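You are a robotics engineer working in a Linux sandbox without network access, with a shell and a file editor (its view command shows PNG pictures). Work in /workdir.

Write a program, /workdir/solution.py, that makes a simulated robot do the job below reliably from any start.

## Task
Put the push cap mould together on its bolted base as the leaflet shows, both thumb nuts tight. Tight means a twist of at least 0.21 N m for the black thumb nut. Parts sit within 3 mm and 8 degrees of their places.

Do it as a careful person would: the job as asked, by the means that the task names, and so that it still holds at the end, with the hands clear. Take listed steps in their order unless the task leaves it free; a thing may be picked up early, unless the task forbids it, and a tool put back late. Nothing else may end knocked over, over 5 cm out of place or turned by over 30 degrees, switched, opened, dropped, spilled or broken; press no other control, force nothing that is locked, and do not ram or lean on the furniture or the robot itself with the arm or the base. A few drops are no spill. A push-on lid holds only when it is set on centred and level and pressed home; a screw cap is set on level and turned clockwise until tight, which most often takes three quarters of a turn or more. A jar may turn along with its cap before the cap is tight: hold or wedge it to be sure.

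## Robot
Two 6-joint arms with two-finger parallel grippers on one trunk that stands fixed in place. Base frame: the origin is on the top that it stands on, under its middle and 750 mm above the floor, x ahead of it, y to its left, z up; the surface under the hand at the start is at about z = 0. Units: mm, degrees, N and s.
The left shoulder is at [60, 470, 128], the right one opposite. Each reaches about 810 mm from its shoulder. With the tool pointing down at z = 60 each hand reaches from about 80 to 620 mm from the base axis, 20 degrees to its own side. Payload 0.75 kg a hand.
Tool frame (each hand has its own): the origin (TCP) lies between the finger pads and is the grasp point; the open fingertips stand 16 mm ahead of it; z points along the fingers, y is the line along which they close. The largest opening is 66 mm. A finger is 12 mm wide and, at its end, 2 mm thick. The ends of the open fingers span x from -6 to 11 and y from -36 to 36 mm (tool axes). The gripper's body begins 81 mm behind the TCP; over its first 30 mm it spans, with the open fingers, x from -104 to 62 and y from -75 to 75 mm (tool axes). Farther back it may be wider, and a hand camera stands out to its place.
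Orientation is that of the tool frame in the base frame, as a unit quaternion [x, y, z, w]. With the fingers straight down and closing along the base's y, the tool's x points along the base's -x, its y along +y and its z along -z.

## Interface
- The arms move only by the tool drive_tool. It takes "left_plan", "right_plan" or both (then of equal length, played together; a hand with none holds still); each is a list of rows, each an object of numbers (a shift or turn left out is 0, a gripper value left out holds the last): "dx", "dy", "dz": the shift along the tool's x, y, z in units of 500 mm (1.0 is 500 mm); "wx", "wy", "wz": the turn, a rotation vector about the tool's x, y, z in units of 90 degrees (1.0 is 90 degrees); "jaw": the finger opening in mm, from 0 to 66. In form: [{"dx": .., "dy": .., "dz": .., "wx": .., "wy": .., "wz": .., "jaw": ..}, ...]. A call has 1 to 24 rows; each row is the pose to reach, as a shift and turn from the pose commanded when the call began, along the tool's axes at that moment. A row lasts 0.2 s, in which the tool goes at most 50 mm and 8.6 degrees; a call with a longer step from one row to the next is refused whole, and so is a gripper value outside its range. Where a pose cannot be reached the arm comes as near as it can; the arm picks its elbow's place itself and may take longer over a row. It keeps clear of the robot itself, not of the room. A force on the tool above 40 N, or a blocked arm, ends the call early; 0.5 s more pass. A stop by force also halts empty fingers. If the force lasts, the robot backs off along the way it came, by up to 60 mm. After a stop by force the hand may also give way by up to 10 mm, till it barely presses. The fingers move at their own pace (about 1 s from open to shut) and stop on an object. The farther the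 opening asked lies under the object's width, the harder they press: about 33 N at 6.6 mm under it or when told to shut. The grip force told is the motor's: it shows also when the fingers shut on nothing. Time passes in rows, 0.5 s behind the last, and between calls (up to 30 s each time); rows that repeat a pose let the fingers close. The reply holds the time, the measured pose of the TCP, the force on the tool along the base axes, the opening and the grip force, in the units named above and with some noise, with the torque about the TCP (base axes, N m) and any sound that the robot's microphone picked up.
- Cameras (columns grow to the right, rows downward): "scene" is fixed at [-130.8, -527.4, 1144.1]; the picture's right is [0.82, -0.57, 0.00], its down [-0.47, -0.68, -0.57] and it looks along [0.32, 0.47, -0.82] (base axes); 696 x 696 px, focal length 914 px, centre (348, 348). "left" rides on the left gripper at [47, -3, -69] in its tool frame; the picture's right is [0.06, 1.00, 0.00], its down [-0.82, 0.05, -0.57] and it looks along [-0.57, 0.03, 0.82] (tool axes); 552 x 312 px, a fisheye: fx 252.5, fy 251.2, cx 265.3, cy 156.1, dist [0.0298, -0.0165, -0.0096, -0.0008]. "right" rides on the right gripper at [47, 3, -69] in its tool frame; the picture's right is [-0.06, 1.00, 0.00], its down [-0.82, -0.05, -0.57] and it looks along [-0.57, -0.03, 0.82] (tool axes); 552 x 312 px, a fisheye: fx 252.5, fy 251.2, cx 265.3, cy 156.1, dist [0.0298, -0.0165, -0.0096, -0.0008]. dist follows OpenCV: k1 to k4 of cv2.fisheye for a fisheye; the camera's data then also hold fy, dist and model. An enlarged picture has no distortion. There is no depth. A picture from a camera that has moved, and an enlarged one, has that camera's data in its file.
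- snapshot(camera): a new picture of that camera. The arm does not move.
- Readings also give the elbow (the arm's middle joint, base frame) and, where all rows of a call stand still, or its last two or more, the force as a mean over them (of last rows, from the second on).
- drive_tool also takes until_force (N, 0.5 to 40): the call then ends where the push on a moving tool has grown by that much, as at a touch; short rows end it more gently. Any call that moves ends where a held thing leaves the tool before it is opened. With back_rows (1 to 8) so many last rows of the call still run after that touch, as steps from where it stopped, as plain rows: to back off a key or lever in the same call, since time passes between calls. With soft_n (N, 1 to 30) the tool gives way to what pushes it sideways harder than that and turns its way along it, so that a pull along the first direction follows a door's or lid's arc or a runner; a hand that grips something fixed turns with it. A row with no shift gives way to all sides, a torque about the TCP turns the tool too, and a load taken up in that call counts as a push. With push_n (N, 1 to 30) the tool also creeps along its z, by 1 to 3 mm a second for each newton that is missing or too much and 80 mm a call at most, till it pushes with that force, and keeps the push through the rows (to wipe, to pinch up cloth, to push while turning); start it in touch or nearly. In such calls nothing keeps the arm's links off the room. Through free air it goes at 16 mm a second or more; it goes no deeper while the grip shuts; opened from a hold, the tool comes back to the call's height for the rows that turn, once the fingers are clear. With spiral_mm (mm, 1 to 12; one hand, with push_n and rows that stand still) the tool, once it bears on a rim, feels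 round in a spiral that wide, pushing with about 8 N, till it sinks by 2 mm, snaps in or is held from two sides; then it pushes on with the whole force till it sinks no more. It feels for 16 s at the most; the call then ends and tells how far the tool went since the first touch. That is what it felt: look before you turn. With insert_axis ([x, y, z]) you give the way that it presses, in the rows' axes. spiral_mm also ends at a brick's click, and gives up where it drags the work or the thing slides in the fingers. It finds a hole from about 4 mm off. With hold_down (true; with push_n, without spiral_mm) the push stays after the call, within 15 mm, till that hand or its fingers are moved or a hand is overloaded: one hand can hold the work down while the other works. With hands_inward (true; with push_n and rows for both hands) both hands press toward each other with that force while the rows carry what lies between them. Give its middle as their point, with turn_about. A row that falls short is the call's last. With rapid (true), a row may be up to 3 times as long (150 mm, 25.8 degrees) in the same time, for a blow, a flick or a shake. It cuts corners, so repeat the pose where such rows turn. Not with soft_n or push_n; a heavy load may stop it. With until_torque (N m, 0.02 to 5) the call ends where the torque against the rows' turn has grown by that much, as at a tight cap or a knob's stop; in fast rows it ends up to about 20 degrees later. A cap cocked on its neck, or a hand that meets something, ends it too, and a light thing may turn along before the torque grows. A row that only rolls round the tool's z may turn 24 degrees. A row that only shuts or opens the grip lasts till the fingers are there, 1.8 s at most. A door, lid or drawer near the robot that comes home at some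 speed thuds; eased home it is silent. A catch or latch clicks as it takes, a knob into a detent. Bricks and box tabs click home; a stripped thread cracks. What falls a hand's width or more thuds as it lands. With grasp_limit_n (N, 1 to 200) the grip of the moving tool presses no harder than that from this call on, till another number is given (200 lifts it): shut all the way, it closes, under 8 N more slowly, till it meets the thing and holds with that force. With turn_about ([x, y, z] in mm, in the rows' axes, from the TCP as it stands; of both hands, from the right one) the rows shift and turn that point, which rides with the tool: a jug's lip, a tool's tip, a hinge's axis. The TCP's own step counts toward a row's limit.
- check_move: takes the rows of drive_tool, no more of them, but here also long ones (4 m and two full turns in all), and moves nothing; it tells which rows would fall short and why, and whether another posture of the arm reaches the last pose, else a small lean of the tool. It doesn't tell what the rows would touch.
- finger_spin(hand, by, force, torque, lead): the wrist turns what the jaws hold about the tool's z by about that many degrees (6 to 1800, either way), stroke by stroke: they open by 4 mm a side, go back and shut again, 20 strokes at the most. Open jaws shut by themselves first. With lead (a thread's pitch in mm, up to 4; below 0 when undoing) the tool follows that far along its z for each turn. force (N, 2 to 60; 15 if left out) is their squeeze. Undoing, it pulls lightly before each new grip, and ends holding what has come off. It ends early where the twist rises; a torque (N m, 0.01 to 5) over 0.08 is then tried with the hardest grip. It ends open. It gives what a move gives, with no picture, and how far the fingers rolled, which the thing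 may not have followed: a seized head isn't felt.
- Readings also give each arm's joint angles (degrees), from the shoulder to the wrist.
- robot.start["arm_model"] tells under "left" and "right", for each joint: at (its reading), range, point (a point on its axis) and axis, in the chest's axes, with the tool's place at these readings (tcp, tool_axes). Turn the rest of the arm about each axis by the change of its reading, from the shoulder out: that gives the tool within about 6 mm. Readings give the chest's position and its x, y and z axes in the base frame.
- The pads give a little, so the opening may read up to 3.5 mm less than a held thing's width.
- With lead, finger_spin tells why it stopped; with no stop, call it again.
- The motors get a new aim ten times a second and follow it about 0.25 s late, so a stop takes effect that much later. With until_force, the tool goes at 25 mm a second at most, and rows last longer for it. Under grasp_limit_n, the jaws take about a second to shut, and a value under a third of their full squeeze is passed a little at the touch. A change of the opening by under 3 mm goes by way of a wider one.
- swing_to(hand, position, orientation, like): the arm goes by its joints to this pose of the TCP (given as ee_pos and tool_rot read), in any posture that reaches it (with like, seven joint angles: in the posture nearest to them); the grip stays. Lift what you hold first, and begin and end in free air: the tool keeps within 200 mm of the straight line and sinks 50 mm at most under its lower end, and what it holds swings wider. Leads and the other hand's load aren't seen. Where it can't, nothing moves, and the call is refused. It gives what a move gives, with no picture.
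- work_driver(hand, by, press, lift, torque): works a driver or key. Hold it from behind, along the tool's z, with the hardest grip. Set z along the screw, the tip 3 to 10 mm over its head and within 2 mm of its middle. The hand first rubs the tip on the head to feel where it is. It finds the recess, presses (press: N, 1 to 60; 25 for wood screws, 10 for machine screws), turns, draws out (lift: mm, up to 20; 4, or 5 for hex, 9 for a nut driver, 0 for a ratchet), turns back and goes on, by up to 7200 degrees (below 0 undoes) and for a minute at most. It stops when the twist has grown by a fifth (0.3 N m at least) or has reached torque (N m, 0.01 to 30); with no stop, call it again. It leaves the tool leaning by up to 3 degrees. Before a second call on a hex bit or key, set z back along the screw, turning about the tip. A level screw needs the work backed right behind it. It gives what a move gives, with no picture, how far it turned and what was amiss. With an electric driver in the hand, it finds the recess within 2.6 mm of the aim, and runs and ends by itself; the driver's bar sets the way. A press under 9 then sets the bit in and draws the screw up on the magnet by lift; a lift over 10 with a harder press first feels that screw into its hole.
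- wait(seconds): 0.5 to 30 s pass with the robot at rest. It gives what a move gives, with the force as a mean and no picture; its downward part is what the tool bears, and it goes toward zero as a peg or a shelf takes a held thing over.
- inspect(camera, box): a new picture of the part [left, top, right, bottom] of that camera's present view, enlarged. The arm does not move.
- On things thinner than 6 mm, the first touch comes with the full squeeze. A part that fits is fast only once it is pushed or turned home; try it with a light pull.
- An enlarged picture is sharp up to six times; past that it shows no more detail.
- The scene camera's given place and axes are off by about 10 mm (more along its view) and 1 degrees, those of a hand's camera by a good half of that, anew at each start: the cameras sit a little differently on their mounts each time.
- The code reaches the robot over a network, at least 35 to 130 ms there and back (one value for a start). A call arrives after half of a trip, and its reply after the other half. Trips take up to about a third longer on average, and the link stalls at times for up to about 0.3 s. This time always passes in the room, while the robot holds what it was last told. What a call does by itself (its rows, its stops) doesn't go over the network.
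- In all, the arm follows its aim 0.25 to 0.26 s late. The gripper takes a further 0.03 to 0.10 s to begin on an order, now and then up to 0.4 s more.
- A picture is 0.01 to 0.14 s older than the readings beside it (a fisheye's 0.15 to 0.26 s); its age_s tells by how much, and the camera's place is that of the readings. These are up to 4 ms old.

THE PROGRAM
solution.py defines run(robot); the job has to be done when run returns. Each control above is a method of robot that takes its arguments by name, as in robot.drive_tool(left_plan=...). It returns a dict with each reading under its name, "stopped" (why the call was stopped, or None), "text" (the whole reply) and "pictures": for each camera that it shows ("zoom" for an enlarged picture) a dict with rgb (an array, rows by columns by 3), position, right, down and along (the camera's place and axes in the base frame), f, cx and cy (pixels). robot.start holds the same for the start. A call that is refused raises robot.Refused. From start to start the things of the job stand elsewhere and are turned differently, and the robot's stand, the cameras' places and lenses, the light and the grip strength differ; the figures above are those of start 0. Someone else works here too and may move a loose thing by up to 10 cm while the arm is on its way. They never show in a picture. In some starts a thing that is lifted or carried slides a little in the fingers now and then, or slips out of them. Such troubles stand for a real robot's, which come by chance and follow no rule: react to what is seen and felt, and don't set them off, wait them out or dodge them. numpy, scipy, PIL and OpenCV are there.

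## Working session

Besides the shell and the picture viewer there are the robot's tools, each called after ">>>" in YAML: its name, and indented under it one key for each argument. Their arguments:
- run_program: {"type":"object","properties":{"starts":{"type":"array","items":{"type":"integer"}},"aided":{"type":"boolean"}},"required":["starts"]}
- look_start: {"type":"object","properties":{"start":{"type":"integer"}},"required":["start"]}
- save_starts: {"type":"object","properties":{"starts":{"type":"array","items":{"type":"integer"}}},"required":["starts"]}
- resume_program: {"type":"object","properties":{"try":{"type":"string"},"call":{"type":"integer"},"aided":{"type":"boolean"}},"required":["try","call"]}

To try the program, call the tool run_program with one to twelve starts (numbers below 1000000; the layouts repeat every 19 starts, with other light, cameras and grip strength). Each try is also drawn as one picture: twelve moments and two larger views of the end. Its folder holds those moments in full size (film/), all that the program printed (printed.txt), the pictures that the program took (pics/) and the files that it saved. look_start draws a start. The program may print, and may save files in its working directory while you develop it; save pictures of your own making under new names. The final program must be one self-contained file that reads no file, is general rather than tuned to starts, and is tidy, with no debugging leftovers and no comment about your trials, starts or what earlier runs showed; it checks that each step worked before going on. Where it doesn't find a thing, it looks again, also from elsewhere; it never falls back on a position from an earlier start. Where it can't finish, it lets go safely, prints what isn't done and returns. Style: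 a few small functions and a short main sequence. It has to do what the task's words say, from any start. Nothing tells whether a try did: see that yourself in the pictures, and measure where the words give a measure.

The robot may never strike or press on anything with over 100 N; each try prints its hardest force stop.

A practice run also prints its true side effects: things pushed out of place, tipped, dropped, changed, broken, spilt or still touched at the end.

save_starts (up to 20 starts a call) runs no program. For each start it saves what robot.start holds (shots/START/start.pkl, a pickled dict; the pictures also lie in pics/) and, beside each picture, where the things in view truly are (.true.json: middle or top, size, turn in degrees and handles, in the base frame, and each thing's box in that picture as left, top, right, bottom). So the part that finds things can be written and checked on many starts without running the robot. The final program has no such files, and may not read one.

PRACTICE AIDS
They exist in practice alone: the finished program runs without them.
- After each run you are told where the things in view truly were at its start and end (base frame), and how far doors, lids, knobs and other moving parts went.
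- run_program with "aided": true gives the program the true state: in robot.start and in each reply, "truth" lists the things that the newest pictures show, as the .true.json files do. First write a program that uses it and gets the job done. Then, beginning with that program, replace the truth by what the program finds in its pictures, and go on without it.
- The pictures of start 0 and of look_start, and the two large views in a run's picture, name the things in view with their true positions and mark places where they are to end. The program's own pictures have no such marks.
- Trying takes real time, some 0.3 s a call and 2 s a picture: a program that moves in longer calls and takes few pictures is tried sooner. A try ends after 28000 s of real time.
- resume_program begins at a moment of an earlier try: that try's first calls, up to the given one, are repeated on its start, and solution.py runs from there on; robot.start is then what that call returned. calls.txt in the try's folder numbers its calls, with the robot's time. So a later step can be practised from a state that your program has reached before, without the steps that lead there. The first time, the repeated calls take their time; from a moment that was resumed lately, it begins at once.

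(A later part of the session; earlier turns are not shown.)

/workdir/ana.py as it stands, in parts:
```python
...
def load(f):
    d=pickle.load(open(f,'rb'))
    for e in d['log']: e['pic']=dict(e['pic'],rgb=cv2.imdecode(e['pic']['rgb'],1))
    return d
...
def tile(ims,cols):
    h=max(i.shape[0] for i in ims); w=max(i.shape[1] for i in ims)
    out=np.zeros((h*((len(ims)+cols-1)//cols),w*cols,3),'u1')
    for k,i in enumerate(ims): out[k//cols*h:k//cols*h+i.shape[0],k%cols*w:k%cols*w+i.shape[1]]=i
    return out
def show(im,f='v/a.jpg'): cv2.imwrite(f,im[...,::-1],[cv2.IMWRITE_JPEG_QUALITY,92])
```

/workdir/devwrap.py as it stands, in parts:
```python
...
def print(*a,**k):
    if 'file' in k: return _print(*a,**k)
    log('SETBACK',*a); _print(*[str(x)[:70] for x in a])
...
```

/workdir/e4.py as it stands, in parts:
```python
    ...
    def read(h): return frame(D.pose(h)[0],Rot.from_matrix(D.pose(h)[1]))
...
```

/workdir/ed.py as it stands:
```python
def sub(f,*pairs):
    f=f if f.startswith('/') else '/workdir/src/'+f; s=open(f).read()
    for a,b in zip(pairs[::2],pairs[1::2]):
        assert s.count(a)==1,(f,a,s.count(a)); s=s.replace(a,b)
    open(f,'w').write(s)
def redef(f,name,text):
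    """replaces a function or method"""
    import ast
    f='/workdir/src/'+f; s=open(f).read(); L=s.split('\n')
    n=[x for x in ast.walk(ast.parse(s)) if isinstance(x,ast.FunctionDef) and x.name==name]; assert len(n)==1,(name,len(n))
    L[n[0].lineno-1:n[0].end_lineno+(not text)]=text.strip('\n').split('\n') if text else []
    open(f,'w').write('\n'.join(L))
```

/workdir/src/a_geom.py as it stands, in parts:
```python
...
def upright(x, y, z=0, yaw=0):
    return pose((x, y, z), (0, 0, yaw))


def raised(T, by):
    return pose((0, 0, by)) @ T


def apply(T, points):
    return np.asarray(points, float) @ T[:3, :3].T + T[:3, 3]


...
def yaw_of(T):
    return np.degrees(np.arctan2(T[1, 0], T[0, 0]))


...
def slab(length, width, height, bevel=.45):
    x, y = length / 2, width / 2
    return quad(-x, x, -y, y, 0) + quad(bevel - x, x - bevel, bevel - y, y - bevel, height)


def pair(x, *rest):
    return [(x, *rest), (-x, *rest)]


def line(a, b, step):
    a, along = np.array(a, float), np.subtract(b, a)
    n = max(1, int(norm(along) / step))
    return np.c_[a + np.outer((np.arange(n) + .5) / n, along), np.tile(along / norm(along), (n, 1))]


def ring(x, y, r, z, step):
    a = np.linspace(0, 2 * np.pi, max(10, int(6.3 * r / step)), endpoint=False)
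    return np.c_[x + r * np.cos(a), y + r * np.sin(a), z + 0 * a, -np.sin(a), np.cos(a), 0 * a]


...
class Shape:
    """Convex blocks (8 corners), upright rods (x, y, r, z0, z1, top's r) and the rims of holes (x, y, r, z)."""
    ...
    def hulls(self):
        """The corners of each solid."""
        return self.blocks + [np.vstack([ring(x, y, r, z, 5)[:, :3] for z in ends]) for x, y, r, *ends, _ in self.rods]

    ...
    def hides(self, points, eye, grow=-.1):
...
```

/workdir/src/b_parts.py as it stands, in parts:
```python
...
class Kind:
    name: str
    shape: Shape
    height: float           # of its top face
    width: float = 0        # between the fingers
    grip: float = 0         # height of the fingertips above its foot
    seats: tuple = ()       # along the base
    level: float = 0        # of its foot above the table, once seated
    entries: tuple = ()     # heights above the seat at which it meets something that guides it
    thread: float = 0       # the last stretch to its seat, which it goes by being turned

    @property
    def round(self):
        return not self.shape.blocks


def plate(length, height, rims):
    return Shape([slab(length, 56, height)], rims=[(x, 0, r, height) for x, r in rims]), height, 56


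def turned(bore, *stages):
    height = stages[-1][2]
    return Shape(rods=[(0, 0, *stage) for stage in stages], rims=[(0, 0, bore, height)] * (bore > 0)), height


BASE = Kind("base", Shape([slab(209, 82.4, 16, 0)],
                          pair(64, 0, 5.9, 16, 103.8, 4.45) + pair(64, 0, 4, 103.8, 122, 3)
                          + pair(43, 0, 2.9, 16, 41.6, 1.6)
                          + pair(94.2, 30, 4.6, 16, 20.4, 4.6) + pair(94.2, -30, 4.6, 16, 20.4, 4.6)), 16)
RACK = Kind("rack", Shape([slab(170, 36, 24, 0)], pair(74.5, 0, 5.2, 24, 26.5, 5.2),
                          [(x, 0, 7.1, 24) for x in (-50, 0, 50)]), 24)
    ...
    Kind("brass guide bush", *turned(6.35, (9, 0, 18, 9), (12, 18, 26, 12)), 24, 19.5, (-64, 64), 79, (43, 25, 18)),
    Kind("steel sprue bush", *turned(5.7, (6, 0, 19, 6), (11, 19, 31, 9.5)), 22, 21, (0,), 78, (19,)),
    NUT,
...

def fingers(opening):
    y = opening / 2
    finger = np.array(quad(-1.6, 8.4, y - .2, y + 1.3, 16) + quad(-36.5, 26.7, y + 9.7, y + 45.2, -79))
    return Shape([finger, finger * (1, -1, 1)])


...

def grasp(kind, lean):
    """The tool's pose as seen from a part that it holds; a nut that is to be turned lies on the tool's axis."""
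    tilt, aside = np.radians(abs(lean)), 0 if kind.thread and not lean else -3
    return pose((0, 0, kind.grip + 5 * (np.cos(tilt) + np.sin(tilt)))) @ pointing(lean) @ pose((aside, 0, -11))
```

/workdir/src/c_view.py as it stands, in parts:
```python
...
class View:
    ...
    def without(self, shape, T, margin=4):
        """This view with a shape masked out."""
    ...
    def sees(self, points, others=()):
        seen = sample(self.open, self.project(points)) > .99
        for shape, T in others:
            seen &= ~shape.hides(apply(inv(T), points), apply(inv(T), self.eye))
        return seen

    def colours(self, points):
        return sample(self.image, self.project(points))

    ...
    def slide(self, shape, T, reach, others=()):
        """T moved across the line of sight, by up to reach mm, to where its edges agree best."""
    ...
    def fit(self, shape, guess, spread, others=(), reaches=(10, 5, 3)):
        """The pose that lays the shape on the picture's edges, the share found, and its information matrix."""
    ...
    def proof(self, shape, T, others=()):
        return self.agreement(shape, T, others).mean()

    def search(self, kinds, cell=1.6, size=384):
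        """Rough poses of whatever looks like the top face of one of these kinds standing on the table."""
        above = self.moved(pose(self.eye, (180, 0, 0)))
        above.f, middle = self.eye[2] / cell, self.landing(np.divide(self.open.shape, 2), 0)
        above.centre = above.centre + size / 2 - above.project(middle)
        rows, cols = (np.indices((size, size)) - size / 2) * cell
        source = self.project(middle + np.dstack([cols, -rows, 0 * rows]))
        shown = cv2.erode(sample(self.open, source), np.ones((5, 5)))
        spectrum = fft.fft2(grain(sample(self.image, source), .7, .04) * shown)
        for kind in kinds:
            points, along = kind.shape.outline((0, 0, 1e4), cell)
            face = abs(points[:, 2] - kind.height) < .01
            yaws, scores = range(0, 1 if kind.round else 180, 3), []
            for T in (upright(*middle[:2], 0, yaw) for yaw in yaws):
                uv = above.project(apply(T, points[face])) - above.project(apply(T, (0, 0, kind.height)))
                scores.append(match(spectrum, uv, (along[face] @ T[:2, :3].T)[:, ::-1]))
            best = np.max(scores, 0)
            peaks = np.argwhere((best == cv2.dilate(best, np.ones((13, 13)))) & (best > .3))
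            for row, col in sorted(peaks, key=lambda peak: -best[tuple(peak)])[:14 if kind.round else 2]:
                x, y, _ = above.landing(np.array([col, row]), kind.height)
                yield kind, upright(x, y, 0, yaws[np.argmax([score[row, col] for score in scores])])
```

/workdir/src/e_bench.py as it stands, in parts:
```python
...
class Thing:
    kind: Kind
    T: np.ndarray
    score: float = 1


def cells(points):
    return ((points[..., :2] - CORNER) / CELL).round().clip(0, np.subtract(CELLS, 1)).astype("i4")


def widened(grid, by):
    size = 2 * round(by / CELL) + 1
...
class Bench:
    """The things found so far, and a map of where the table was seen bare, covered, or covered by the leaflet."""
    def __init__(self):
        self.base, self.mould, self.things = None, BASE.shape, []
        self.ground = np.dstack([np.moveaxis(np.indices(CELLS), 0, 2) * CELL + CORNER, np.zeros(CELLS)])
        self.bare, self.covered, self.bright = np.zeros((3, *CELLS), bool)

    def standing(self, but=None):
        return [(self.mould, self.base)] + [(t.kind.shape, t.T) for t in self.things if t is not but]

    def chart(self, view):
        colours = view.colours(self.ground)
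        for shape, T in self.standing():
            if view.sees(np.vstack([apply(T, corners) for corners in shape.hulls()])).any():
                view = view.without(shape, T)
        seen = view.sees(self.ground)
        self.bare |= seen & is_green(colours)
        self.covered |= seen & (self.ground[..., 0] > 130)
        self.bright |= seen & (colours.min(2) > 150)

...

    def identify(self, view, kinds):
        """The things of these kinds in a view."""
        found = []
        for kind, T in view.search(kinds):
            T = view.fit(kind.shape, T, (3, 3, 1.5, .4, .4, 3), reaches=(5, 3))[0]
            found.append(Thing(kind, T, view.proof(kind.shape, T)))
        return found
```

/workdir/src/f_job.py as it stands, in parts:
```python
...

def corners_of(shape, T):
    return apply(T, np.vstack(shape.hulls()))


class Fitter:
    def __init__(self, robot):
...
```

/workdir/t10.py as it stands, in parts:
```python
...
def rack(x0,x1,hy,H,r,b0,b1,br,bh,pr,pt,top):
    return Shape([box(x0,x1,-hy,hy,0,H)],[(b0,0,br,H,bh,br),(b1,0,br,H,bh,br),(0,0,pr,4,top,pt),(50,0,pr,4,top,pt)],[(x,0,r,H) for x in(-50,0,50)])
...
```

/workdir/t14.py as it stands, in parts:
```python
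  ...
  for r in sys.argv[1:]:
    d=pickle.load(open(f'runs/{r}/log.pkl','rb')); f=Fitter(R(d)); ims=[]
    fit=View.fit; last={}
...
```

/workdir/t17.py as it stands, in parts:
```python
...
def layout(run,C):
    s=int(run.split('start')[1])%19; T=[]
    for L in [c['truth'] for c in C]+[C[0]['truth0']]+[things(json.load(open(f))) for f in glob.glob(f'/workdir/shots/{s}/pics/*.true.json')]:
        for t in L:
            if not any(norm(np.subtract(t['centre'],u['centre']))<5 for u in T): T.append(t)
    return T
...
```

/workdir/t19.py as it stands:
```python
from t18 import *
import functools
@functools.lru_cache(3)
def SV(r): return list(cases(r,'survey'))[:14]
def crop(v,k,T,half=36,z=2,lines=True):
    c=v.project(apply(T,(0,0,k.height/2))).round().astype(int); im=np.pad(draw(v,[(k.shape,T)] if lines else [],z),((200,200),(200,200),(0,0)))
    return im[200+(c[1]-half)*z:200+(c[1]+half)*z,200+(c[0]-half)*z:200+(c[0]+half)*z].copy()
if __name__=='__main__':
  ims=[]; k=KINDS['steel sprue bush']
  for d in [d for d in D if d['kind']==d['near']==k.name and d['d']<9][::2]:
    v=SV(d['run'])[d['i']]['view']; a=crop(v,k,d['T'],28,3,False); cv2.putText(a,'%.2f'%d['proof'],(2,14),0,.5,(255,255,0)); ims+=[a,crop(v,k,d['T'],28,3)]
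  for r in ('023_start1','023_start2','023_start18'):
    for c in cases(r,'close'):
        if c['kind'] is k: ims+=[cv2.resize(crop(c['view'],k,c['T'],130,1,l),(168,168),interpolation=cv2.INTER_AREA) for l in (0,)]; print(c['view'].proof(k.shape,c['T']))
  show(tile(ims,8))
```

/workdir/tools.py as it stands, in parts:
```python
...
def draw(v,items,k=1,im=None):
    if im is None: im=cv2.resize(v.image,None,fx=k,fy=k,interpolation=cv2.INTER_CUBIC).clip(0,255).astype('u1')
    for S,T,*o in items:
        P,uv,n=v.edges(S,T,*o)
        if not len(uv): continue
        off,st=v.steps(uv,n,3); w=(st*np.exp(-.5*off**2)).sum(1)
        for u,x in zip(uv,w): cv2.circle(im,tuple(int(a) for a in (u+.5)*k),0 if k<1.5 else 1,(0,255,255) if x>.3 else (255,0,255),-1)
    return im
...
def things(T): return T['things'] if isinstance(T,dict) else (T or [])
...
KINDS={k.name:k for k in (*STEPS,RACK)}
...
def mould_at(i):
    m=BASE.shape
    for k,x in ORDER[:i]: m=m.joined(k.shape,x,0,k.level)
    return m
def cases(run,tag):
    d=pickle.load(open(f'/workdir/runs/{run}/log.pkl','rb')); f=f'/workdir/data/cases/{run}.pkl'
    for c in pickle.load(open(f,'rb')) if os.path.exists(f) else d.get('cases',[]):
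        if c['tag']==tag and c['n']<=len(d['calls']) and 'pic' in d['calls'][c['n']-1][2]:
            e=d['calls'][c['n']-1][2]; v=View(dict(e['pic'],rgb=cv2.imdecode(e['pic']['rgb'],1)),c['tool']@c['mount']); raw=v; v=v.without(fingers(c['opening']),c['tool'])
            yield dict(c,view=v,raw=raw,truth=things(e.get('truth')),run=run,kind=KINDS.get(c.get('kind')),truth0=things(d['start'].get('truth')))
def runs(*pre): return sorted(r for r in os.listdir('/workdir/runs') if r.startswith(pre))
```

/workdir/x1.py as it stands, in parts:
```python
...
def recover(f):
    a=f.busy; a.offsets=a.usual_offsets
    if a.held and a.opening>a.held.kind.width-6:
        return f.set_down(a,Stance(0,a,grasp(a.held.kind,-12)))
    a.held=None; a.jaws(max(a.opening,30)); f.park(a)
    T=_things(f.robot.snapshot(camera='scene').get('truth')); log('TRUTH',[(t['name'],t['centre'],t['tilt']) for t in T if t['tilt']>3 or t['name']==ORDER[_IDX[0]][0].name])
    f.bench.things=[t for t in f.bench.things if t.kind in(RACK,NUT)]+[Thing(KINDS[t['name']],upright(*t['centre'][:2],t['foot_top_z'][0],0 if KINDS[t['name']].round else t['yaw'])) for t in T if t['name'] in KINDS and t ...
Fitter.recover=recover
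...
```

View /workdir/v/a.jpg

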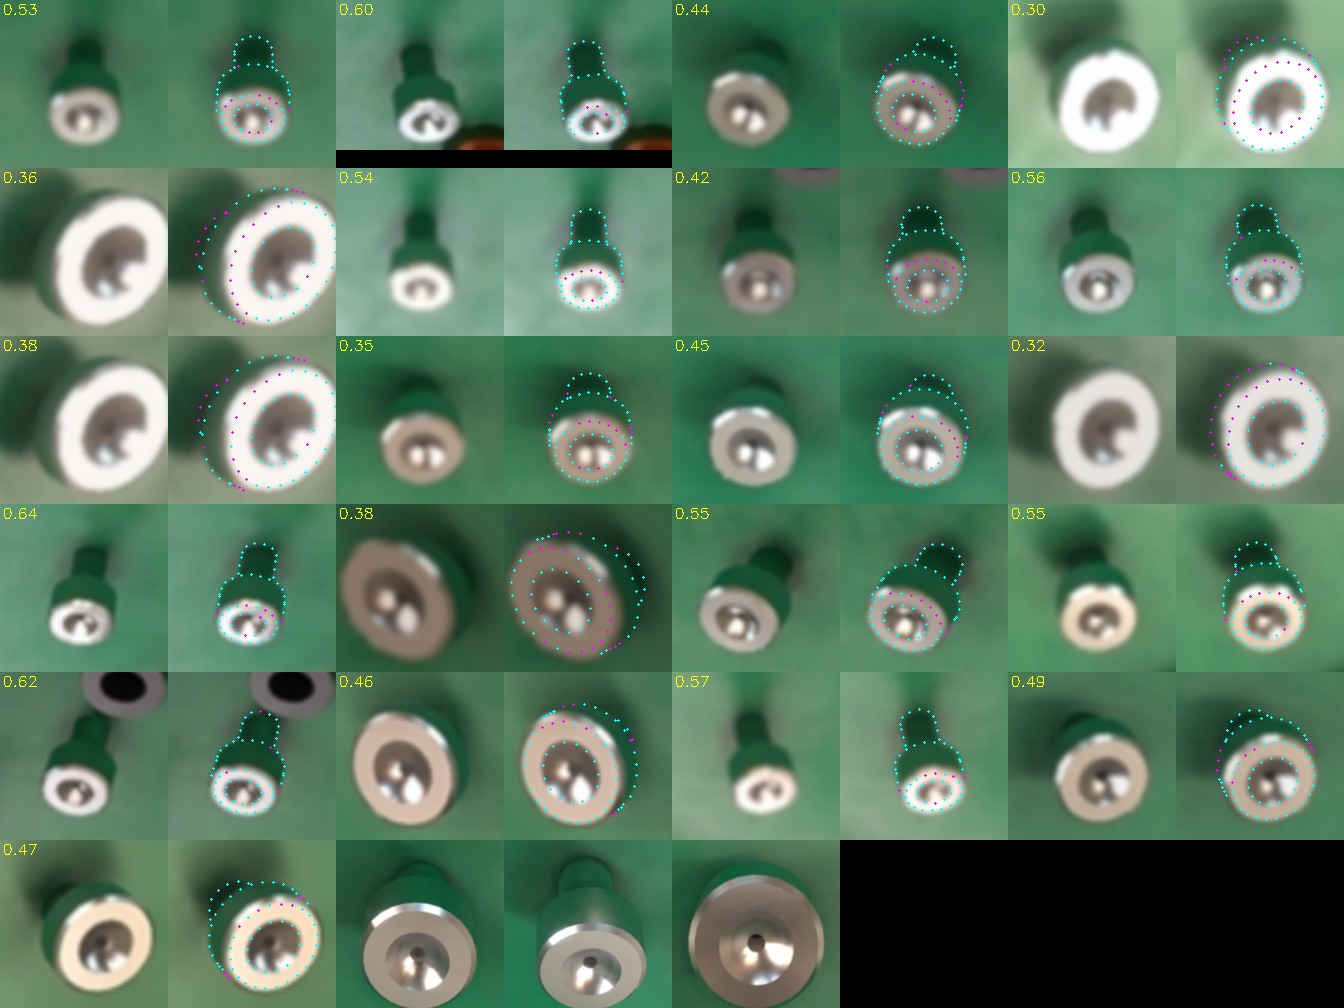

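```bash
cd /workdir && cat > t20.py <<'E'
from t19 import *
k=KINDS['steel sprue bush']; S=[(SV(d['run'])[d['i']]['view'],d['T']) for d in D if d['kind']==d['near']==k.name and d['d']<9][::2]
Cl=[(c['view'],c['T']) for r in ('023_start1','023_start2','023_start18') for c in cases(r,'close') if c['kind'] is k]
for name,sh in (('old',k.shape),
 ('a',Shape(rods=[(0,0,6,0,19,6),(0,0,11,19,30,11)],rims=[(0,0,5.7,31)])),
 ('b',turned(5.7,(6,0,19,6),(11,19,30.5,10.8))[0]),('b2',turned(5.5,(6,0,19,6),(11,19,31,10.6))[0]),('b3',turned(5.5,(6,0,19,6),(11,19,30.3,11))[0]),
 ('c',turned(5.7,(6,0,19,6),(11,19,30,11),(10.9,30,31,10))[0]),('c2',turned(5.5,(6,0,19,6),(11,19,30,11),(10.9,30,31,10))[0]),('d',Shape(rods=[(0,0,6,0,19,6),(0,0,11,19,30,11)],rims=[(0,0,5.5,31)]))):
    print(name,*[np.percentile([v.proof(sh,v.fit(sh,T,(3,3,1.5,.4,.4,3),reaches=R)[0]) for v,T in X],[0,25,50,100]) for X,R in ((S,(5,3)),(Cl,(12,6,3)))])
E
python3 t20.py
```

```text
old [0.31 0.39 0.5  0.66] [0.47 0.52 0.58 0.58]
a [0.33 0.49 0.58 0.67] [0.56 0.57 0.58 0.63]
b [0.37 0.49 0.56 0.7 ] [0.51 0.52 0.53 0.56]
b2 [0.4  0.49 0.53 0.7 ] [0.4  0.43 0.47 0.49]
b3 [0.3  0.47 0.55 0.68] [0.53 0.55 0.58 0.61]
c [0.41 0.51 0.56 0.68] [0.65 0.66 0.66 0.68]
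c2 [0.39 0.5  0.54 0.67] [0.62 0.63 0.64 0.65]
d [0.31 0.47 0.58 0.66] [0.5  0.54 0.57 0.59]
```

```bash
cd /workdir && python3 - <<'E'
from ed import *
sub('b_parts.py','(6, 0, 19, 6), (11, 19, 31, 9.5)), 22, 21,','(6, 0, 19, 6), (11, 19, 30, 11), (10.9, 30, 31, 10)),\n         22, 21,')
E
export OMP_NUM_THREADS=1 OPENBLAS_NUM_THREADS=1; python3 t17.py 0 >/dev/null & python3 t17.py 1 >/dev/null; wait
cat > t20.py <<'E'
from t19 import *
def face(k):
    if k.round: return ring(0,0,(k.shape.rims[0][2]+k.shape.rods[-1][5])/2,k.height,3)[:,:3]
    return np.vstack([line(a,b,8)[:,:3] for a,b in itertools.pairwise(k.shape.blocks[0][4:]*(.93,.8,1))])
F={}
for d in D:
    k=KINDS[d['kind']]
    if (d['kind']==d['near'] and d['d']<9 and d['proof']>.38) or (k is RACK and d['proof']>.6):
        v=SV(d['run'])[d['i']]['view']; P=apply(d['T'],face(k)); P=P[v.sees(P)]
        if len(P): F.setdefault(k.name,[]).append(np.median(v.colours(P),0))
im=np.full((700,900,3),90,'u1'); sw=[]
for j,(n,c) in enumerate(F.items()):
    c=np.array(c); L=np.log(c+10); a=L[:,0]-L[:,1]; b=L[:,1]-L[:,2]; ok=c.max(1)<245
    print(n[:12].ljust(12),'r/g',np.percentile(a[ok],[0,5,50,95,100]),'g/b',np.percentile(b[ok],[0,5,50,95,100]),'max',np.percentile(c.max(1),[0,5,50,95,100]).round(),'sat',(~ok).sum())
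    sw.append(cv2.resize(c[np.argsort(c.sum(1))][None].astype('u1'),(900,36),interpolation=cv2.INTER_NEAREST)); cv2.putText(sw[-1],n,(3,14),0,.45,(0,255,255))
show(np.vstack(sw))
E
python3 t20.py
```

```text
blue retaine r/g [-0.45 -0.45 -0.39 -0.28 -0.26] g/b [-0.4  -0.39 -0.35 -0.2  -0.18] max [116. 129. 203. 254. 255.] sat 6
red buffer   r/g [0.66 0.71 0.85 1.05 1.11] g/b [0.15 0.17 0.22 0.28 0.31] max [205. 219. 242. 254. 254.] sat 39
silver core  r/g [-0.01  0.    0.08  0.12  0.12] g/b [-0.   -0.    0.08  0.14  0.14] max [181. 211. 248. 255. 255.] sat 26
gold cavity  r/g [0.05 0.14 0.22 0.26 0.28] g/b [0.34 0.46 0.54 0.59 0.61] max [182. 186. 222. 254. 255.] sat 16
grey spacer  r/g [-0.1  -0.01  0.06  0.1   0.15] g/b [-0.05 -0.04  0.05  0.1   0.13] max [ 58.  76. 116. 209. 235.] sat 0
brass guide  r/g [-0.02  0.    0.29  0.35  0.37] g/b [-0.    0.26  1.01  1.12  1.15] max [142. 149. 218. 254. 255.] sat 23
black thumb  r/g [-0.04  0.    0.07  0.11  0.14] g/b [-0.13 -0.08  0.02  0.06  0.08] max [ 41.  46.  67. 114. 130.] sat 0
rack         r/g [-0.01 -0.01  0.02  0.08  0.08] g/b [0.01 0.01 0.04 0.1  0.11] max [222. 234. 254. 255. 255.] sat 38
copper core  r/g [-0.03  0.11  0.51  0.59  0.64] g/b [0.02 0.18 0.47 0.55 0.55] max [116. 136. 219. 254. 254.] sat 26
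steel sprue  r/g [-0.02 -0.02  0.05  0.12  0.12] g/b [-0.01 -0.01  0.06  0.12  0.12] max [136. 151. 213. 254. 255.] sat 9
black ejecto r/g [-0.03 -0.03  0.06  0.1   0.11] g/b [-0.04 -0.03  0.02  0.05  0.07] max [ 43.  48.  78. 112. 131.] sat 0
```

View /workdir/v/a.jpg

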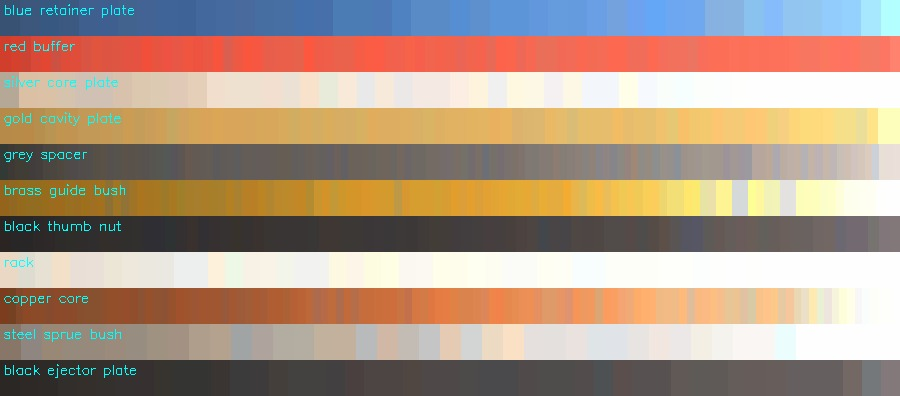

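```bash
cd /workdir && cat > t21.py <<'E'
# who was moved, and when
from tools import *
import sys,re
for r in runs(*sys.argv[1:]):
    try: d=pickle.load(open(f'runs/{r}/log.pkl','rb'))
    except Exception: continue
    parts=[(int(m[2]),m[1]) for m in re.finditer(r'PART (.*?) -?\d+ call (\d+)',open(f'runs/{r}/log.txt').read())]
    seen=[dict(t,n=0) for t in things(d['start'].get('truth'))]; o=[]
    for n,(name,kw,e) in enumerate(d['calls'],1):
        if name not in('inspect','snapshot'): continue
        for t in things(e.get('truth')):
            if t['name'] not in KINDS or t['foot_top_z'][0]>2: continue
            same=[u for u in seen if u['name']==t['name']]; m=[u for u in same if norm(np.subtract(t['centre'],u['centre']))<6]
            if m: m[0]['n']=n; continue
            if len(same)>=len(KINDS[t['name']].seats):
                u=min(same,key=lambda u:norm(np.subtract(t['centre'],u['centre']))); dd=norm(np.subtract(t['centre'],u['centre']))
                if dd<110: o.append('%s %.0fmm #%d-%d (at %s)'%(t['name'],dd,u['n'],n,([p for c,p in parts if c<n] or ['survey'])[-1]))
            seen.append(dict(t,n=n))
    print(r[2:],len(parts),*o,end=' | ')
E
python3 t21.py 017 018 022 023
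```

```text
7_start11 1 | 7_start2 1 | 7_start4 1 | 7_start7 1 | 8_start1 3 | 8_start26 3 | 8_start3 10 | 8_start6 7 | 2_start10 3 | 2_start12 2 | 2_start13 1 | 2_start14 14 | 2_start8 14 | 2_start9 5 | 3_start0 4 | 3_start1 17 | 3_start10 5 black ejector plate 88mm #55-63 (at black ejector plate) | 3_start12 1 | 3_start13 1 black ejector plate 71mm #53-55 (at black ejector plate) | 3_start15 1 | 3_start16 10 | 3_start17 14 | 3_start18 16 | 3_start2 16 red buffer 64mm #212-214 (at red buffer) | 
```

```bash
cd /workdir && cat > t22.py <<'E'
from tools import *
ims=[]; R={}
for r in runs('018','022','023'):
    for c in cases(r,'confirm'):
        k,v,seat=c['kind'],c['view'],c['T']; others=[(mould_at(c['idx']),raised(c['base'],-1.5))]
        fits=[v.fit(k.shape,T,(1.5,1.5,1.5,.5,.5,.5),others,(12,6,3))[0] for T in (seat,v.slide(k.shape,seat,3,others))]
        T=max(fits,key=lambda T:v.proof(k.shape,T,others)); p=v.proof(k.shape,T,others); R.setdefault(k.name,[]).append((p,norm(gap(T,seat)[:3])))
        if p<.52 or norm(gap(T,seat)[:3])>3: im=cv2.resize(draw(v,[(k.shape,T,others)],1.5),(300,300),interpolation=cv2.INTER_AREA); cv2.putText(im,'%s %.2f %s'%(r[1:3]+r[9:],p,gap(T,seat)[:3].round(1)),(2,14),0,.45,(255,255,0)); ims.append(im)
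for n,x in R.items(): print(n,len(x),np.percentile(x,[0,25,50,100],axis=0).T.ravel())
show(tile(ims[:15],5))
E
python3 t22.py
```

```text
black ejector plate 11 [0.71 0.77 0.8  0.83 0.56 1.11 1.62 2.71]
ejector pin 19 [0.64 0.7  0.72 0.8  0.15 0.58 0.79 1.85]
blue retainer plate 8 [0.79 0.84 0.85 0.9  0.17 1.01 1.35 2.65]
red buffer 14 [0.86 0.89 0.91 0.93 0.54 0.67 0.99 2.31]
grey spacer 13 [0.67 0.72 0.75 0.82 0.4  0.73 0.98 1.66]
silver core plate 6 [0.69 0.71 0.73 0.74 0.98 1.12 1.44 2.58]
copper core 11 [0.8  0.84 0.86 0.88 0.42 0.69 1.05 4.65]
gold cavity plate 5 [0.73 0.78 0.8  0.83 0.97 1.27 1.36 2.11]
brass guide bush 9 [0.77 0.82 0.82 0.92 0.59 0.64 0.91 4.03]
steel sprue bush 3 [0.71 0.71 0.71 0.74 0.79 1.03 1.26 1.48]
black thumb nut 1 [0.78 0.78 0.78 0.78 3.41 3.41 3.41 3.41]
```

View /workdir/v/a.jpg

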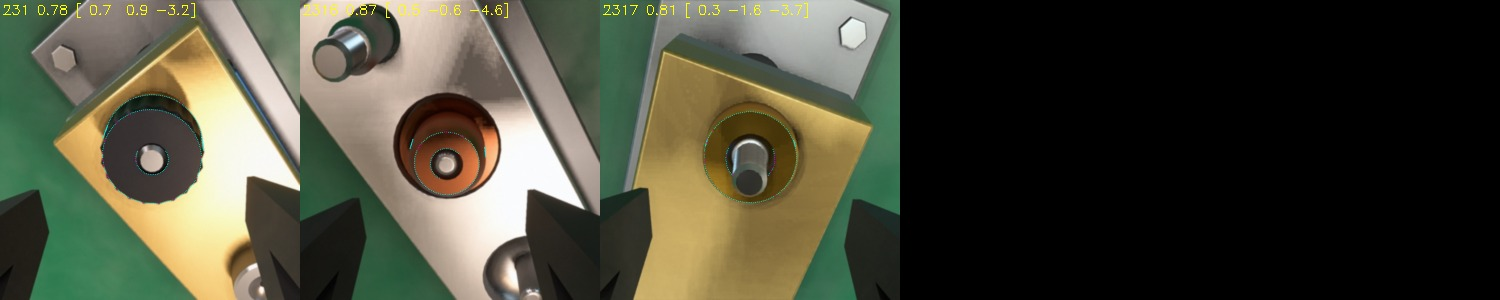

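```bash
cd /workdir && python3 - <<'E'
from ed import *
s=open('src/b_parts.py').read()
a=s.index('BASE = Kind'); b=s.index('def fingers')
s=s[:a]+'''BASE = Kind("base", (170, 160, 155),
            Shape([slab(209, 82.4, 16, 0)],
                  pair(64, 0, 5.9, 16, 103.8, 4.45) + pair(64, 0, 4, 103.8, 122, 3) + pair(43, 0, 2.9, 16, 41.6, 1.6)
                  + pair(94.2, 30, 4.6, 16, 20.4, 4.6) + pair(94.2, -30, 4.6, 16, 20.4, 4.6)), 16)
RACK = Kind("rack", (254, 248, 238), Shape([slab(170, 36, 24, 0)], pair(74.5, 0, 5.2, 24, 26.5, 5.2),
                                           [(x, 0, 7.1, 24) for x in (-50, 0, 50)]), 24)
PIN = Kind("ejector pin", (190, 182, 174), *turned(0, (6.5, 0, 5, 6.2), (4, 5, 69.6, 2.85)),
           8, 47, (-27, 27), 22, (6,))
NUT = Kind("black thumb nut", (78, 73, 72), *turned(4.4, (9, 0, 4, 9), (14, 4, 15, 13.3)),
           28, 2, (-64, 64), 105, (10,), 7.5)
STEPS = (
    Kind("black ejector plate", (78, 73, 72), *plate(100, 12, pair(43, 4.1) + pair(27, 7.7)),
         2.5, (0,), 16, (26,)),
    PIN,
    Kind("blue retainer plate", (85, 130, 190), *plate(100, 10, pair(43, 4.1) + pair(27, 5.2)),
         1.8, (0,), 28, (63, 14)),
    Kind("red buffer", (235, 92, 72), *turned(4.7, (10, 0, 22, 10)),
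         20, 6, (-27, 27), 38, (53,)),
    Kind("grey spacer", (106, 100, 95), *turned(6.6, (12.5, 0, 45, 12.45)),
         25, 26, (-64, 64), 16, (106, 88)),
    Kind("silver core plate", (248, 235, 222), *plate(160, 16, pair(64, 7.1) + pair(27, 16.2)),
         2.5, (0,), 61, (61, 43, 30)),
    Kind("copper core", (200, 112, 66), *turned(4.55, (15, 0, 8, 15), (11, 8, 22, 9.05)),
         22, 10, (-27, 27), 69, (22, 8)),
    Kind("gold cavity plate", (222, 178, 100), *plate(160, 20, pair(64, 9.9) + [(0, 6.6)]),
         3, (0,), 77, (45, 14)),
    Kind("brass guide bush", (215, 158, 50), *turned(6.35, (9, 0, 18, 9), (12, 18, 26, 12)),
         24, 19.5, (-64, 64), 79, (43, 25, 18)),
    Kind("steel sprue bush", (213, 203, 192), *turned(5.7, (6, 0, 19, 6), (11, 19, 30, 11), (10.9, 30, 31, 10)),
         22, 21, (0,), 78, (19,)),
    NUT,
)


'''+s[b:]
open('src/b_parts.py','w').write(s)
sub('b_parts.py','''    name: str
''','''    name: str
    colour: tuple           # of its top face, in middling light
''','''        return not self.shape.blocks
''','''        return not self.shape.blocks

    @functools.cached_property
    def face(self):
        """Points on its top face."""
        if self.round:
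            bore = sum(rim[2] for rim in self.shape.rims)
            return ring(0, 0, (bore + self.shape.rods[-1][5]) / 2, self.height, 3)[:, :3]
        a, b, c, d = self.shape.blocks[0][4:] * (.93, .8, 1)
        return np.vstack([line(a, b, 8), line(c, d, 8)])[:, :3]
''','''def grasp(kind, lean):
    """The tool's pose as seen from a part that it holds; a nut that is to be turned lies on the tool's axis."""
    tilt, aside = np.radians(abs(lean)), 0 if kind.thread and not lean else -3
''','''def grasp(kind, lean, aside=-3):
    """The tool's pose as seen from a part that it holds; the pads lie a little aside of the tool's axis."""
    tilt = np.radians(abs(lean))
''')
sub('c_view.py','''    def search(self''','''    def likeness(self, kind, T, others=()):
        """How much (up to 1) this looks like a thing of that kind, by its edges and the tint of its top."""
        face = apply(T, kind.face)
        shown = face[self.sees(face, others)]
        if not len(shown):
            return 0.
        lit = np.outer(np.geomspace(.5, max(kind.colour) / 40, 30), kind.colour).clip(0, 255)
        tint = norm(np.log((lit + 10) / (np.median(self.colours(shown), 0) + 10)), axis=1).min()
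        return self.proof(kind.shape, T, others) * min(1, .4 + len(shown) / len(face)) - 1.5 * max(0, tint - .15)

    def search(self''')
sub('e_bench.py','''        self.base, self.mould, self.things = None, BASE.shape, []
''','''        self.base, self.mould, self.things, self.mistakes = None, BASE.shape, [], []
        self.wanted = {RACK: 1} | {kind: len(kind.seats) for kind in STEPS}
''','''    def chart(self''','''    def stock(self, kind):
        return [thing for thing in self.things if thing.kind is kind]

    def missing(self):
        return [kind for kind, count in self.wanted.items() if len(self.stock(kind)) < count]

    def appraise(self, view, kind, guess):
        others = self.standing()
        T = view.fit(kind.shape, guess, (3, 3, 1.5, .4, .4, 3), others, (5, 3))[0]
        doubts = sum(wrong.kind is kind and norm(gap(T, wrong.T)[:2]) < 12 for wrong in self.mistakes)
        return Thing(kind, upright(*T[:2, 3], guess[2, 3], yaw_of(T)), view.likeness(kind, T, others) - .12 * doubts)

    def adopt(self, candidates):
        """Fills the gaps in the stock with the likeliest of these, where nothing else stands."""
        for new in sorted(candidates, key=lambda thing: -thing.score):
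            if new.score > .38 and new.kind in self.missing() and not any(map(new.lies_in, self.things)):
                self.things.append(new)

    def take_stock(self, views):
        kinds = [kind for kind in self.missing() if kind is not PIN]
        self.adopt([self.appraise(view, *guess) for view in views for guess in self.unexplained(view).search(kinds)])
        holes = [rack.T @ upright(x, 0, 4) for rack in self.stock(RACK) for x, *_ in RACK.shape.rims]
        self.adopt([self.appraise(view, PIN, hole) for view in views for hole in holes])
        for view in views:
            self.chart(view)

    def unexplained(self, view):
        """The view without the things that are known."""
        for shape, T in self.standing():
            if view.sees(corners_of(shape, T)).any():
                view = view.without(shape, T)
        return view

    def chart(self''','''        colours = view.colours(self.ground)
        for shape, T in self.standing():
            if view.sees(np.vstack([apply(T, corners) for corners in shape.hulls()])).any():
                view = view.without(shape, T)
        seen = view.sees(self.ground)
''','''        colours, seen = view.colours(self.ground), self.unexplained(view).sees(self.ground)
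''','''    score: float = 1
''','''    score: float = 1

    def lies_in(self, other):
        if self.kind is PIN:
            return other.kind is PIN and norm(gap(self.T, other.T)[:2]) < 15
        foot = apply(inv(other.T) @ self.T, self.kind.face * (1, 1, 0))
        return other.kind.shape.hides(foot, np.array([0, 0, 1e4]), 4).mean() > .3
''','''def cells(points):''','''def corners_of(shape, T):
    return apply(T, np.vstack(shape.hulls()))


def cells(points):''')
redef('e_bench.py','identify','')
sub('f_job.py','''def corners_of(shape, T):
    return apply(T, np.vstack(shape.hulls()))


''','')
E
tail -5 src/e_bench.py | cat -A | tail -4
cat > t23.py <<'E'
# take_stock offline
from t17 import *
ims=[]
for r in runs(*sys.argv[2:])[int(sys.argv[1])::2]:
    C=[c for c in cases(r,'survey') if c['n']<70]
    if not C: continue
    L=layout(r,C); b=Bench(); b.base=C[0]['base']; cand=[]; ad=b.adopt; b.adopt=lambda c:(cand.extend(c),ad(c)); t0=time.process_time(); b.take_stock([c['view'] for c in C]); o=[]
    for t in b.things:
        d=min([norm(t.T[:2,3]-u['centre'][:2]) for u in L if u['name']==t.kind.name],default=0)
        if d>9 or t.score<.55: o.append('%s %s d%.0f s%.2f'%(t.kind.name[-9:],t.T[:2,3].round(),d,t.score))
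    rest=[c for c in cand if not any(norm(gap(c.T,t.T)[:2])<10 and c.kind is t.kind for t in b.things) and c.score>.42]
    print(r[1:3]+r[9:],'%.0fs'%(time.process_time()-t0),'MISS',[k.name[-9:] for k in b.missing()],*o,'| rivals',*['%s %.2f%s'%(c.kind.name[:7],c.score,'' if any(map(c.lies_in,b.things)) else c.T[:2,3].round()) for c in sorted(rest,key=lambda c:-c.score)[:3]])
    pickle.dump((b.base,[(t.kind.name,t.T) for t in b.things],b.bare,b.covered,b.bright),open(f'/tmp/bench_{r}.pkl','wb'))
E
export OMP_NUM_THREADS=1 OPENBLAS_NUM_THREADS=1; python3 t23.py 0 017 018 022 023 >/tmp/a.txt & python3 t23.py 1 017 018 022 023; wait; cat /tmp/a.txt
```

```text
                    + 3 * (unknown[at] * (1 - z / 200).clip(0) ** 2).max())$
        return crowding$
$
$
172 16s MISS [] thumb nut [ 199. -207.] d328 s0.78 ector pin [ 481. -147.] d4 s0.43 ector pin [ 481. -198.] d2 s0.38 | rivals blue re 0.67 red buf 0.63 gold ca 0.62
177 15s MISS ['ector pin', 'ner plate'] uide bush [ 350. -272.] d9 s0.70 thumb nut [201.  15.] d186 s0.48 ector pin [ 488. -149.] d8 s0.54 | rivals gold ca 0.61 black t 0.55 black t 0.53
1826 15s MISS [] ner plate [222. 381.] d3 s0.53 thumb nut [196.  80.] d173 s0.47 ector pin [ 483. -201.] d3 s0.44 ector pin [ 483. -150.] d3 s0.44 | rivals gold ca 0.68 black t 0.56 black t 0.53
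186 15s MISS [] thumb nut [415.   7.] d211 s0.85 pper core [ 491. -347.] d11 s0.82 ector pin [ 471. -202.] d9 s0.40 ector pin [ 472. -151.] d8 s0.38 | rivals gold ca 0.62 red buf 0.52 red buf 0.51
2212 14s MISS [] thumb nut [375. -71.] d168 s0.83 ector pin [ 481. -202.] d2 s0.41 | rivals gold ca 0.55 red buf 0.52 steel s 0.49
2214 15s MISS ['ed buffer'] thumb nut [217. -71.] d63 s0.85 ector pin [ 482. -200.] d2 s0.55 ector pin [ 482. -149.] d2 s0.55 | rivals gold ca 0.66 red buf 0.57 grey sp 0.53
229 14s MISS ['tor plate', 'ector pin', 'pper core', 'uide bush'] thumb nut [ 117. -206.] d151 s0.71 thumb nut [ 239. -161.] d199 s0.41 | rivals gold ca 0.52 steel s 0.49 black t 0.47
231 15s MISS [] pper core [ 526. -323.] d9 s0.74 thumb nut [ 245. -274.] d68 s0.71 prue bush [ 578. -260.] d10 s0.56 ector pin [ 478. -156.] d7 s0.54 ector pin [ 477. -208.] d8 s0.40 | rivals gold ca 0.67 red buf 0.50 rack 0.49
2312 15s MISS [] thumb nut [375. -72.] d167 s0.82 prue bush [ 388. -378.] d2 s0.55 tor plate [104. 313.] d12 s0.54 ey spacer [ 430. -278.] d2 s0.53 ector pin [ 479. -152.] d2 s0.50 ector pin [ 479. -202.] d2 s0.45 | rivals gold ca 0.56 steel s 0.50 red buf 0.49
2315 15s MISS [] pper core [235. -56.] d11 s0.91 thumb nut [ 317. -332.] d281 s0.87 thumb nut [408. -61.] d10 s0.84 ey spacer [140. -58.] d9 s0.81 ey spacer [ 245. -248.] d10 s0.81 tor plate [159. 159.] d11 s0.77 uide bush [ 380. -244.] d12 s0.71 prue bush [ 128. -155.] d10 s0.61 ector pin [ 490. -148.] d10 s0.48 ector pin [ 490. -198.] d11 s0.47 | rivals red buf 0.60 gold ca 0.59 black t 0.53
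2317 15s MISS [] thumb nut [ 347. -272.] d154 s0.86 ector pin [ 478. -151.] d2 s0.51 ector pin [ 478. -201.] d2 s0.47 | rivals gold ca 0.63 red buf 0.61 gold ca 0.61
232 15s MISS ['ector pin'] thumb nut [ 199. -206.] d327 s0.78 ector pin [ 481. -148.] d2 s0.41 | rivals blue re 0.67 gold ca 0.62 gold ca 0.62
1711 15s MISS ['tor plate', 'ector pin'] thumb nut [386. 193.] d379 s0.75 ector pin [ 480. -145.] d5 s0.48 | rivals gold ca 0.62 red buf 0.56 red buf 0.49
174 14s MISS [] thumb nut [287. -10.] d270 s0.82 ector pin [ 375. -203.] d6 s0.51 | rivals red buf 0.66 gold ca 0.64 blue re 0.56
181 15s MISS [] thumb nut [ 244. -273.] d68 s0.73 prue bush [ 578. -259.] d9 s0.55 ector pin [ 479. -156.] d6 s0.45 ector pin [ 478. -207.] d7 s0.40 | rivals gold ca 0.67 rack 0.49 red buf 0.49
183 15s MISS [] pper core [ 337. -240.] d9 s0.87 thumb nut [ 257. -160.] d105 s0.81 uide bush [ 326. -134.] d9 s0.78 prue bush [450. -71.] d11 s0.61 ector pin [ 484. -144.] d7 s0.50 ector pin [ 485. -194.] d8 s0.49 | rivals grey sp 0.71 gold ca 0.66 red buf 0.59
2210 15s MISS ['ector pin', 'ed buffer'] pper core [ 410. -255.] d10 s0.84 thumb nut [249. -84.] d142 s0.80 uide bush [ 416. -324.] d11 s0.72 ey spacer [ 589. -255.] d18 s0.71 ector pin [ 489. -194.] d11 s0.38 | rivals gold ca 0.71 red buf 0.66 gold ca 0.65
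2213 15s MISS [] uide bush [200.  99.] d12 s0.79 thumb nut [200. -86.] d122 s0.76 uide bush [ 358. -255.] d13 s0.68 ector pin [ 487. -145.] d9 s0.47 ector pin [486. -95.] d8 s0.45 | rivals gold ca 0.64 blue re 0.45 rack 0.44
228 15s MISS [] thumb nut [ 417. -104.] d238 s0.86 ector pin [ 479. -206.] d6 s0.54 ector pin [ 479. -156.] d6 s0.52 | rivals red buf 0.66 black t 0.54 gold ca 0.52
230 15s MISS ['ner plate'] thumb nut [ 322. -203.] d289 s0.83 uide bush [487. -46.] d11 s0.80 prue bush [ 151. -132.] d6 s0.53 ector pin [ 481. -196.] d5 s0.50 ector pin [ 481. -145.] d5 s0.47 | rivals gold ca 0.56 black t 0.48[393. 203.] gold ca 0.47
2310 15s MISS ['ector pin', 'ed buffer'] pper core [ 411. -255.] d11 s0.84 thumb nut [250. -84.] d142 s0.83 ey spacer [ 228. -275.] d10 s0.82 uide bush [377. -83.] d9 s0.79 ey spacer [ 590. -253.] d19 s0.72 uide bush [ 418. -324.] d12 s0.70 ector pin [ 490. -194.] d12 s0.40 | rivals gold ca 0.71 red buf 0.67 gold ca 0.65
2313 15s MISS [] uide bush [199.  98.] d11 s0.78 thumb nut [202. -86.] d120 s0.75 uide bush [ 357. -255.] d12 s0.69 ector pin [486. -95.] d8 s0.50 ector pin [ 486. -145.] d8 s0.47 | rivals gold ca 0.65 blue re 0.45 black t 0.45[449. 172.]
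2316 14s MISS ['prue bush'] thumb nut [ 236. -218.] d150 s0.76 ector pin [ 429. -204.] d4 s0.49 | rivals gold ca 0.66 red buf 0.58 red buf 0.57
2318 16s MISS [] thumb nut [ 344. -225.] d228 s0.81 prue bush [ 469. -423.] d5 s0.52 ector pin [ 478. -245.] d5 s0.46 ector pin [ 479. -295.] d5 s0.44 | rivals red buf 0.64 gold ca 0.55 rack 0.54
```

```bash
cd /workdir && sed -n '/^class Bench/,$p' src/e_bench.py | head -60 && grep -n "def " src/f_job.py | tr '\n' ' ' | sed 's/  */ /g'
```

```text
class Bench:
    """The things found so far, and a map of where the table was seen bare, covered, or covered by the leaflet."""

    def __init__(self):
        self.base, self.mould, self.things, self.mistakes = None, BASE.shape, [], []
        self.wanted = {RACK: 1} | {kind: len(kind.seats) for kind in STEPS}
        self.ground = np.dstack([np.moveaxis(np.indices(CELLS), 0, 2) * CELL + CORNER, np.zeros(CELLS)])
        self.bare, self.covered, self.bright = np.zeros((3, *CELLS), bool)

    def standing(self, but=None):
        return [(self.mould, self.base)] + [(t.kind.shape, t.T) for t in self.things if t is not but]

    def stock(self, kind):
        return [thing for thing in self.things if thing.kind is kind]

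    def missing(self):
        return [kind for kind, count in self.wanted.items() if len(self.stock(kind)) < count]

    def appraise(self, view, kind, guess):
        others = self.standing()
        T = view.fit(kind.shape, guess, (3, 3, 1.5, .4, .4, 3), others, (5, 3))[0]
        doubts = sum(wrong.kind is kind and norm(gap(T, wrong.T)[:2]) < 12 for wrong in self.mistakes)
        return Thing(kind, upright(*T[:2, 3], guess[2, 3], yaw_of(T)), view.likeness(kind, T, others) - .12 * doubts)

    def adopt(self, candidates):
        """Fills the gaps in the stock with the likeliest of these, where nothing else stands."""
        for new in sorted(candidates, key=lambda thing: -thing.score):
            if new.score > .38 and new.kind in self.missing() and not any(map(new.lies_in, self.things)):
                self.things.append(new)

    def take_stock(self, views):
        kinds = [kind for kind in self.missing() if kind is not PIN]
        self.adopt([self.appraise(view, *guess) for view in views for guess in self.unexplained(view).search(kinds)])
        holes = [rack.T @ upright(x, 0, 4) for rack in self.stock(RACK) for x, *_ in RACK.shape.rims]
        self.adopt([self.appraise(view, PIN, hole) for view in views for hole in holes])
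        for view in views:
            self.chart(view)

    def unexplained(self, view):
        """The view without the things that are known."""
        for shape, T in self.standing():
            if view.sees(corners_of(shape, T)).any():
                view = view.without(shape, T)
        return view

    def chart(self, view):
        colours, seen = view.colours(self.ground), self.unexplained(view).sees(self.ground)
        self.bare |= seen & is_green(colours)
        self.covered |= seen & (self.ground[..., 0] > 130)
        self.bright |= seen & (colours.min(2) > 150)

    def skyline(self, but=None):
        """Returns a function that tells how badly points come too near to anything but that thing."""
        heights = np.zeros(CELLS, "f4")
        solids = [apply(T, c) for shape, T in self.standing(but) + [(ROBOT, pose())] for c in shape.hulls()]
        for corners in sorted(solids, key=lambda c: c[:, 2].max()):
            cv2.fillConvexPoly(heights, cv2.convexHull(cells(corners)[:, ::-1].copy()), corners[:, 2].max())
        covered = widened(widened(self.bare | ~self.covered, 8) == 0, 8) > 0
        paper = cv2.morphologyEx(widened(self.bright, 15) * covered, cv2.MORPH_OPEN, np.ones((3, 90)))
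        heights = np.maximum(heights, (LEAFLET_SLOPE * CELL * np.cumsum(widened(paper, 5), 0)).clip(0, 290))
16:def cheapest(stances): 21: def __init__(self, robot): 28: def body(self, arm): 35: def aloft(self, arm, T): 38: def travel(self, arm, goal, jaw=None): 51: def outpost(self, arm, radius, bearing, height=270): 54: def park(self, arm): 58: def look(self, arm, points, margin=.05): 63: def find_camera(self, arm): 78: def sweep(self, arm): 86: def find_base(self, views): 97: def sight_base(self, arm, base): 113: def calibrate(self, base): 117: def misfit(x): 126: def survey(self): 138: def take_stock(self, views): 143: def trouble(self, arm, kind, tool, rise, crowding): 151: def stance(self, arm, kind, T, grip, rise, crowding): 165: def plan(self, thing, seat): 184: def free_spot(self, arm, then): 206: def inspect_thing(self, arm, thing): 215: def measure_hold(self, arm): 226: def merit(T): 240: def locate_mould(self, arm, view): 252: def confirm(self, arm, kind, seat): 261: def pick(self, thing, stance): 278: def release(self, arm, kind, rise): 284: def set_down(self, arm, then): 298: def vantage(self, arm, tool): 304: def hover(self, arm, seat): 321: def lower(self, arm, goal, entry): 323: def height(): 340: def insert(self, arm, seat): 353: def regrip(self, arm, middle): 365: def tighten(self, arm, friction): 372: def screw(self, arm, seat): 391: def attempt(self, kind, seat): 410: def recover(self): 413: def fit_part(self, kind, x): 
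```

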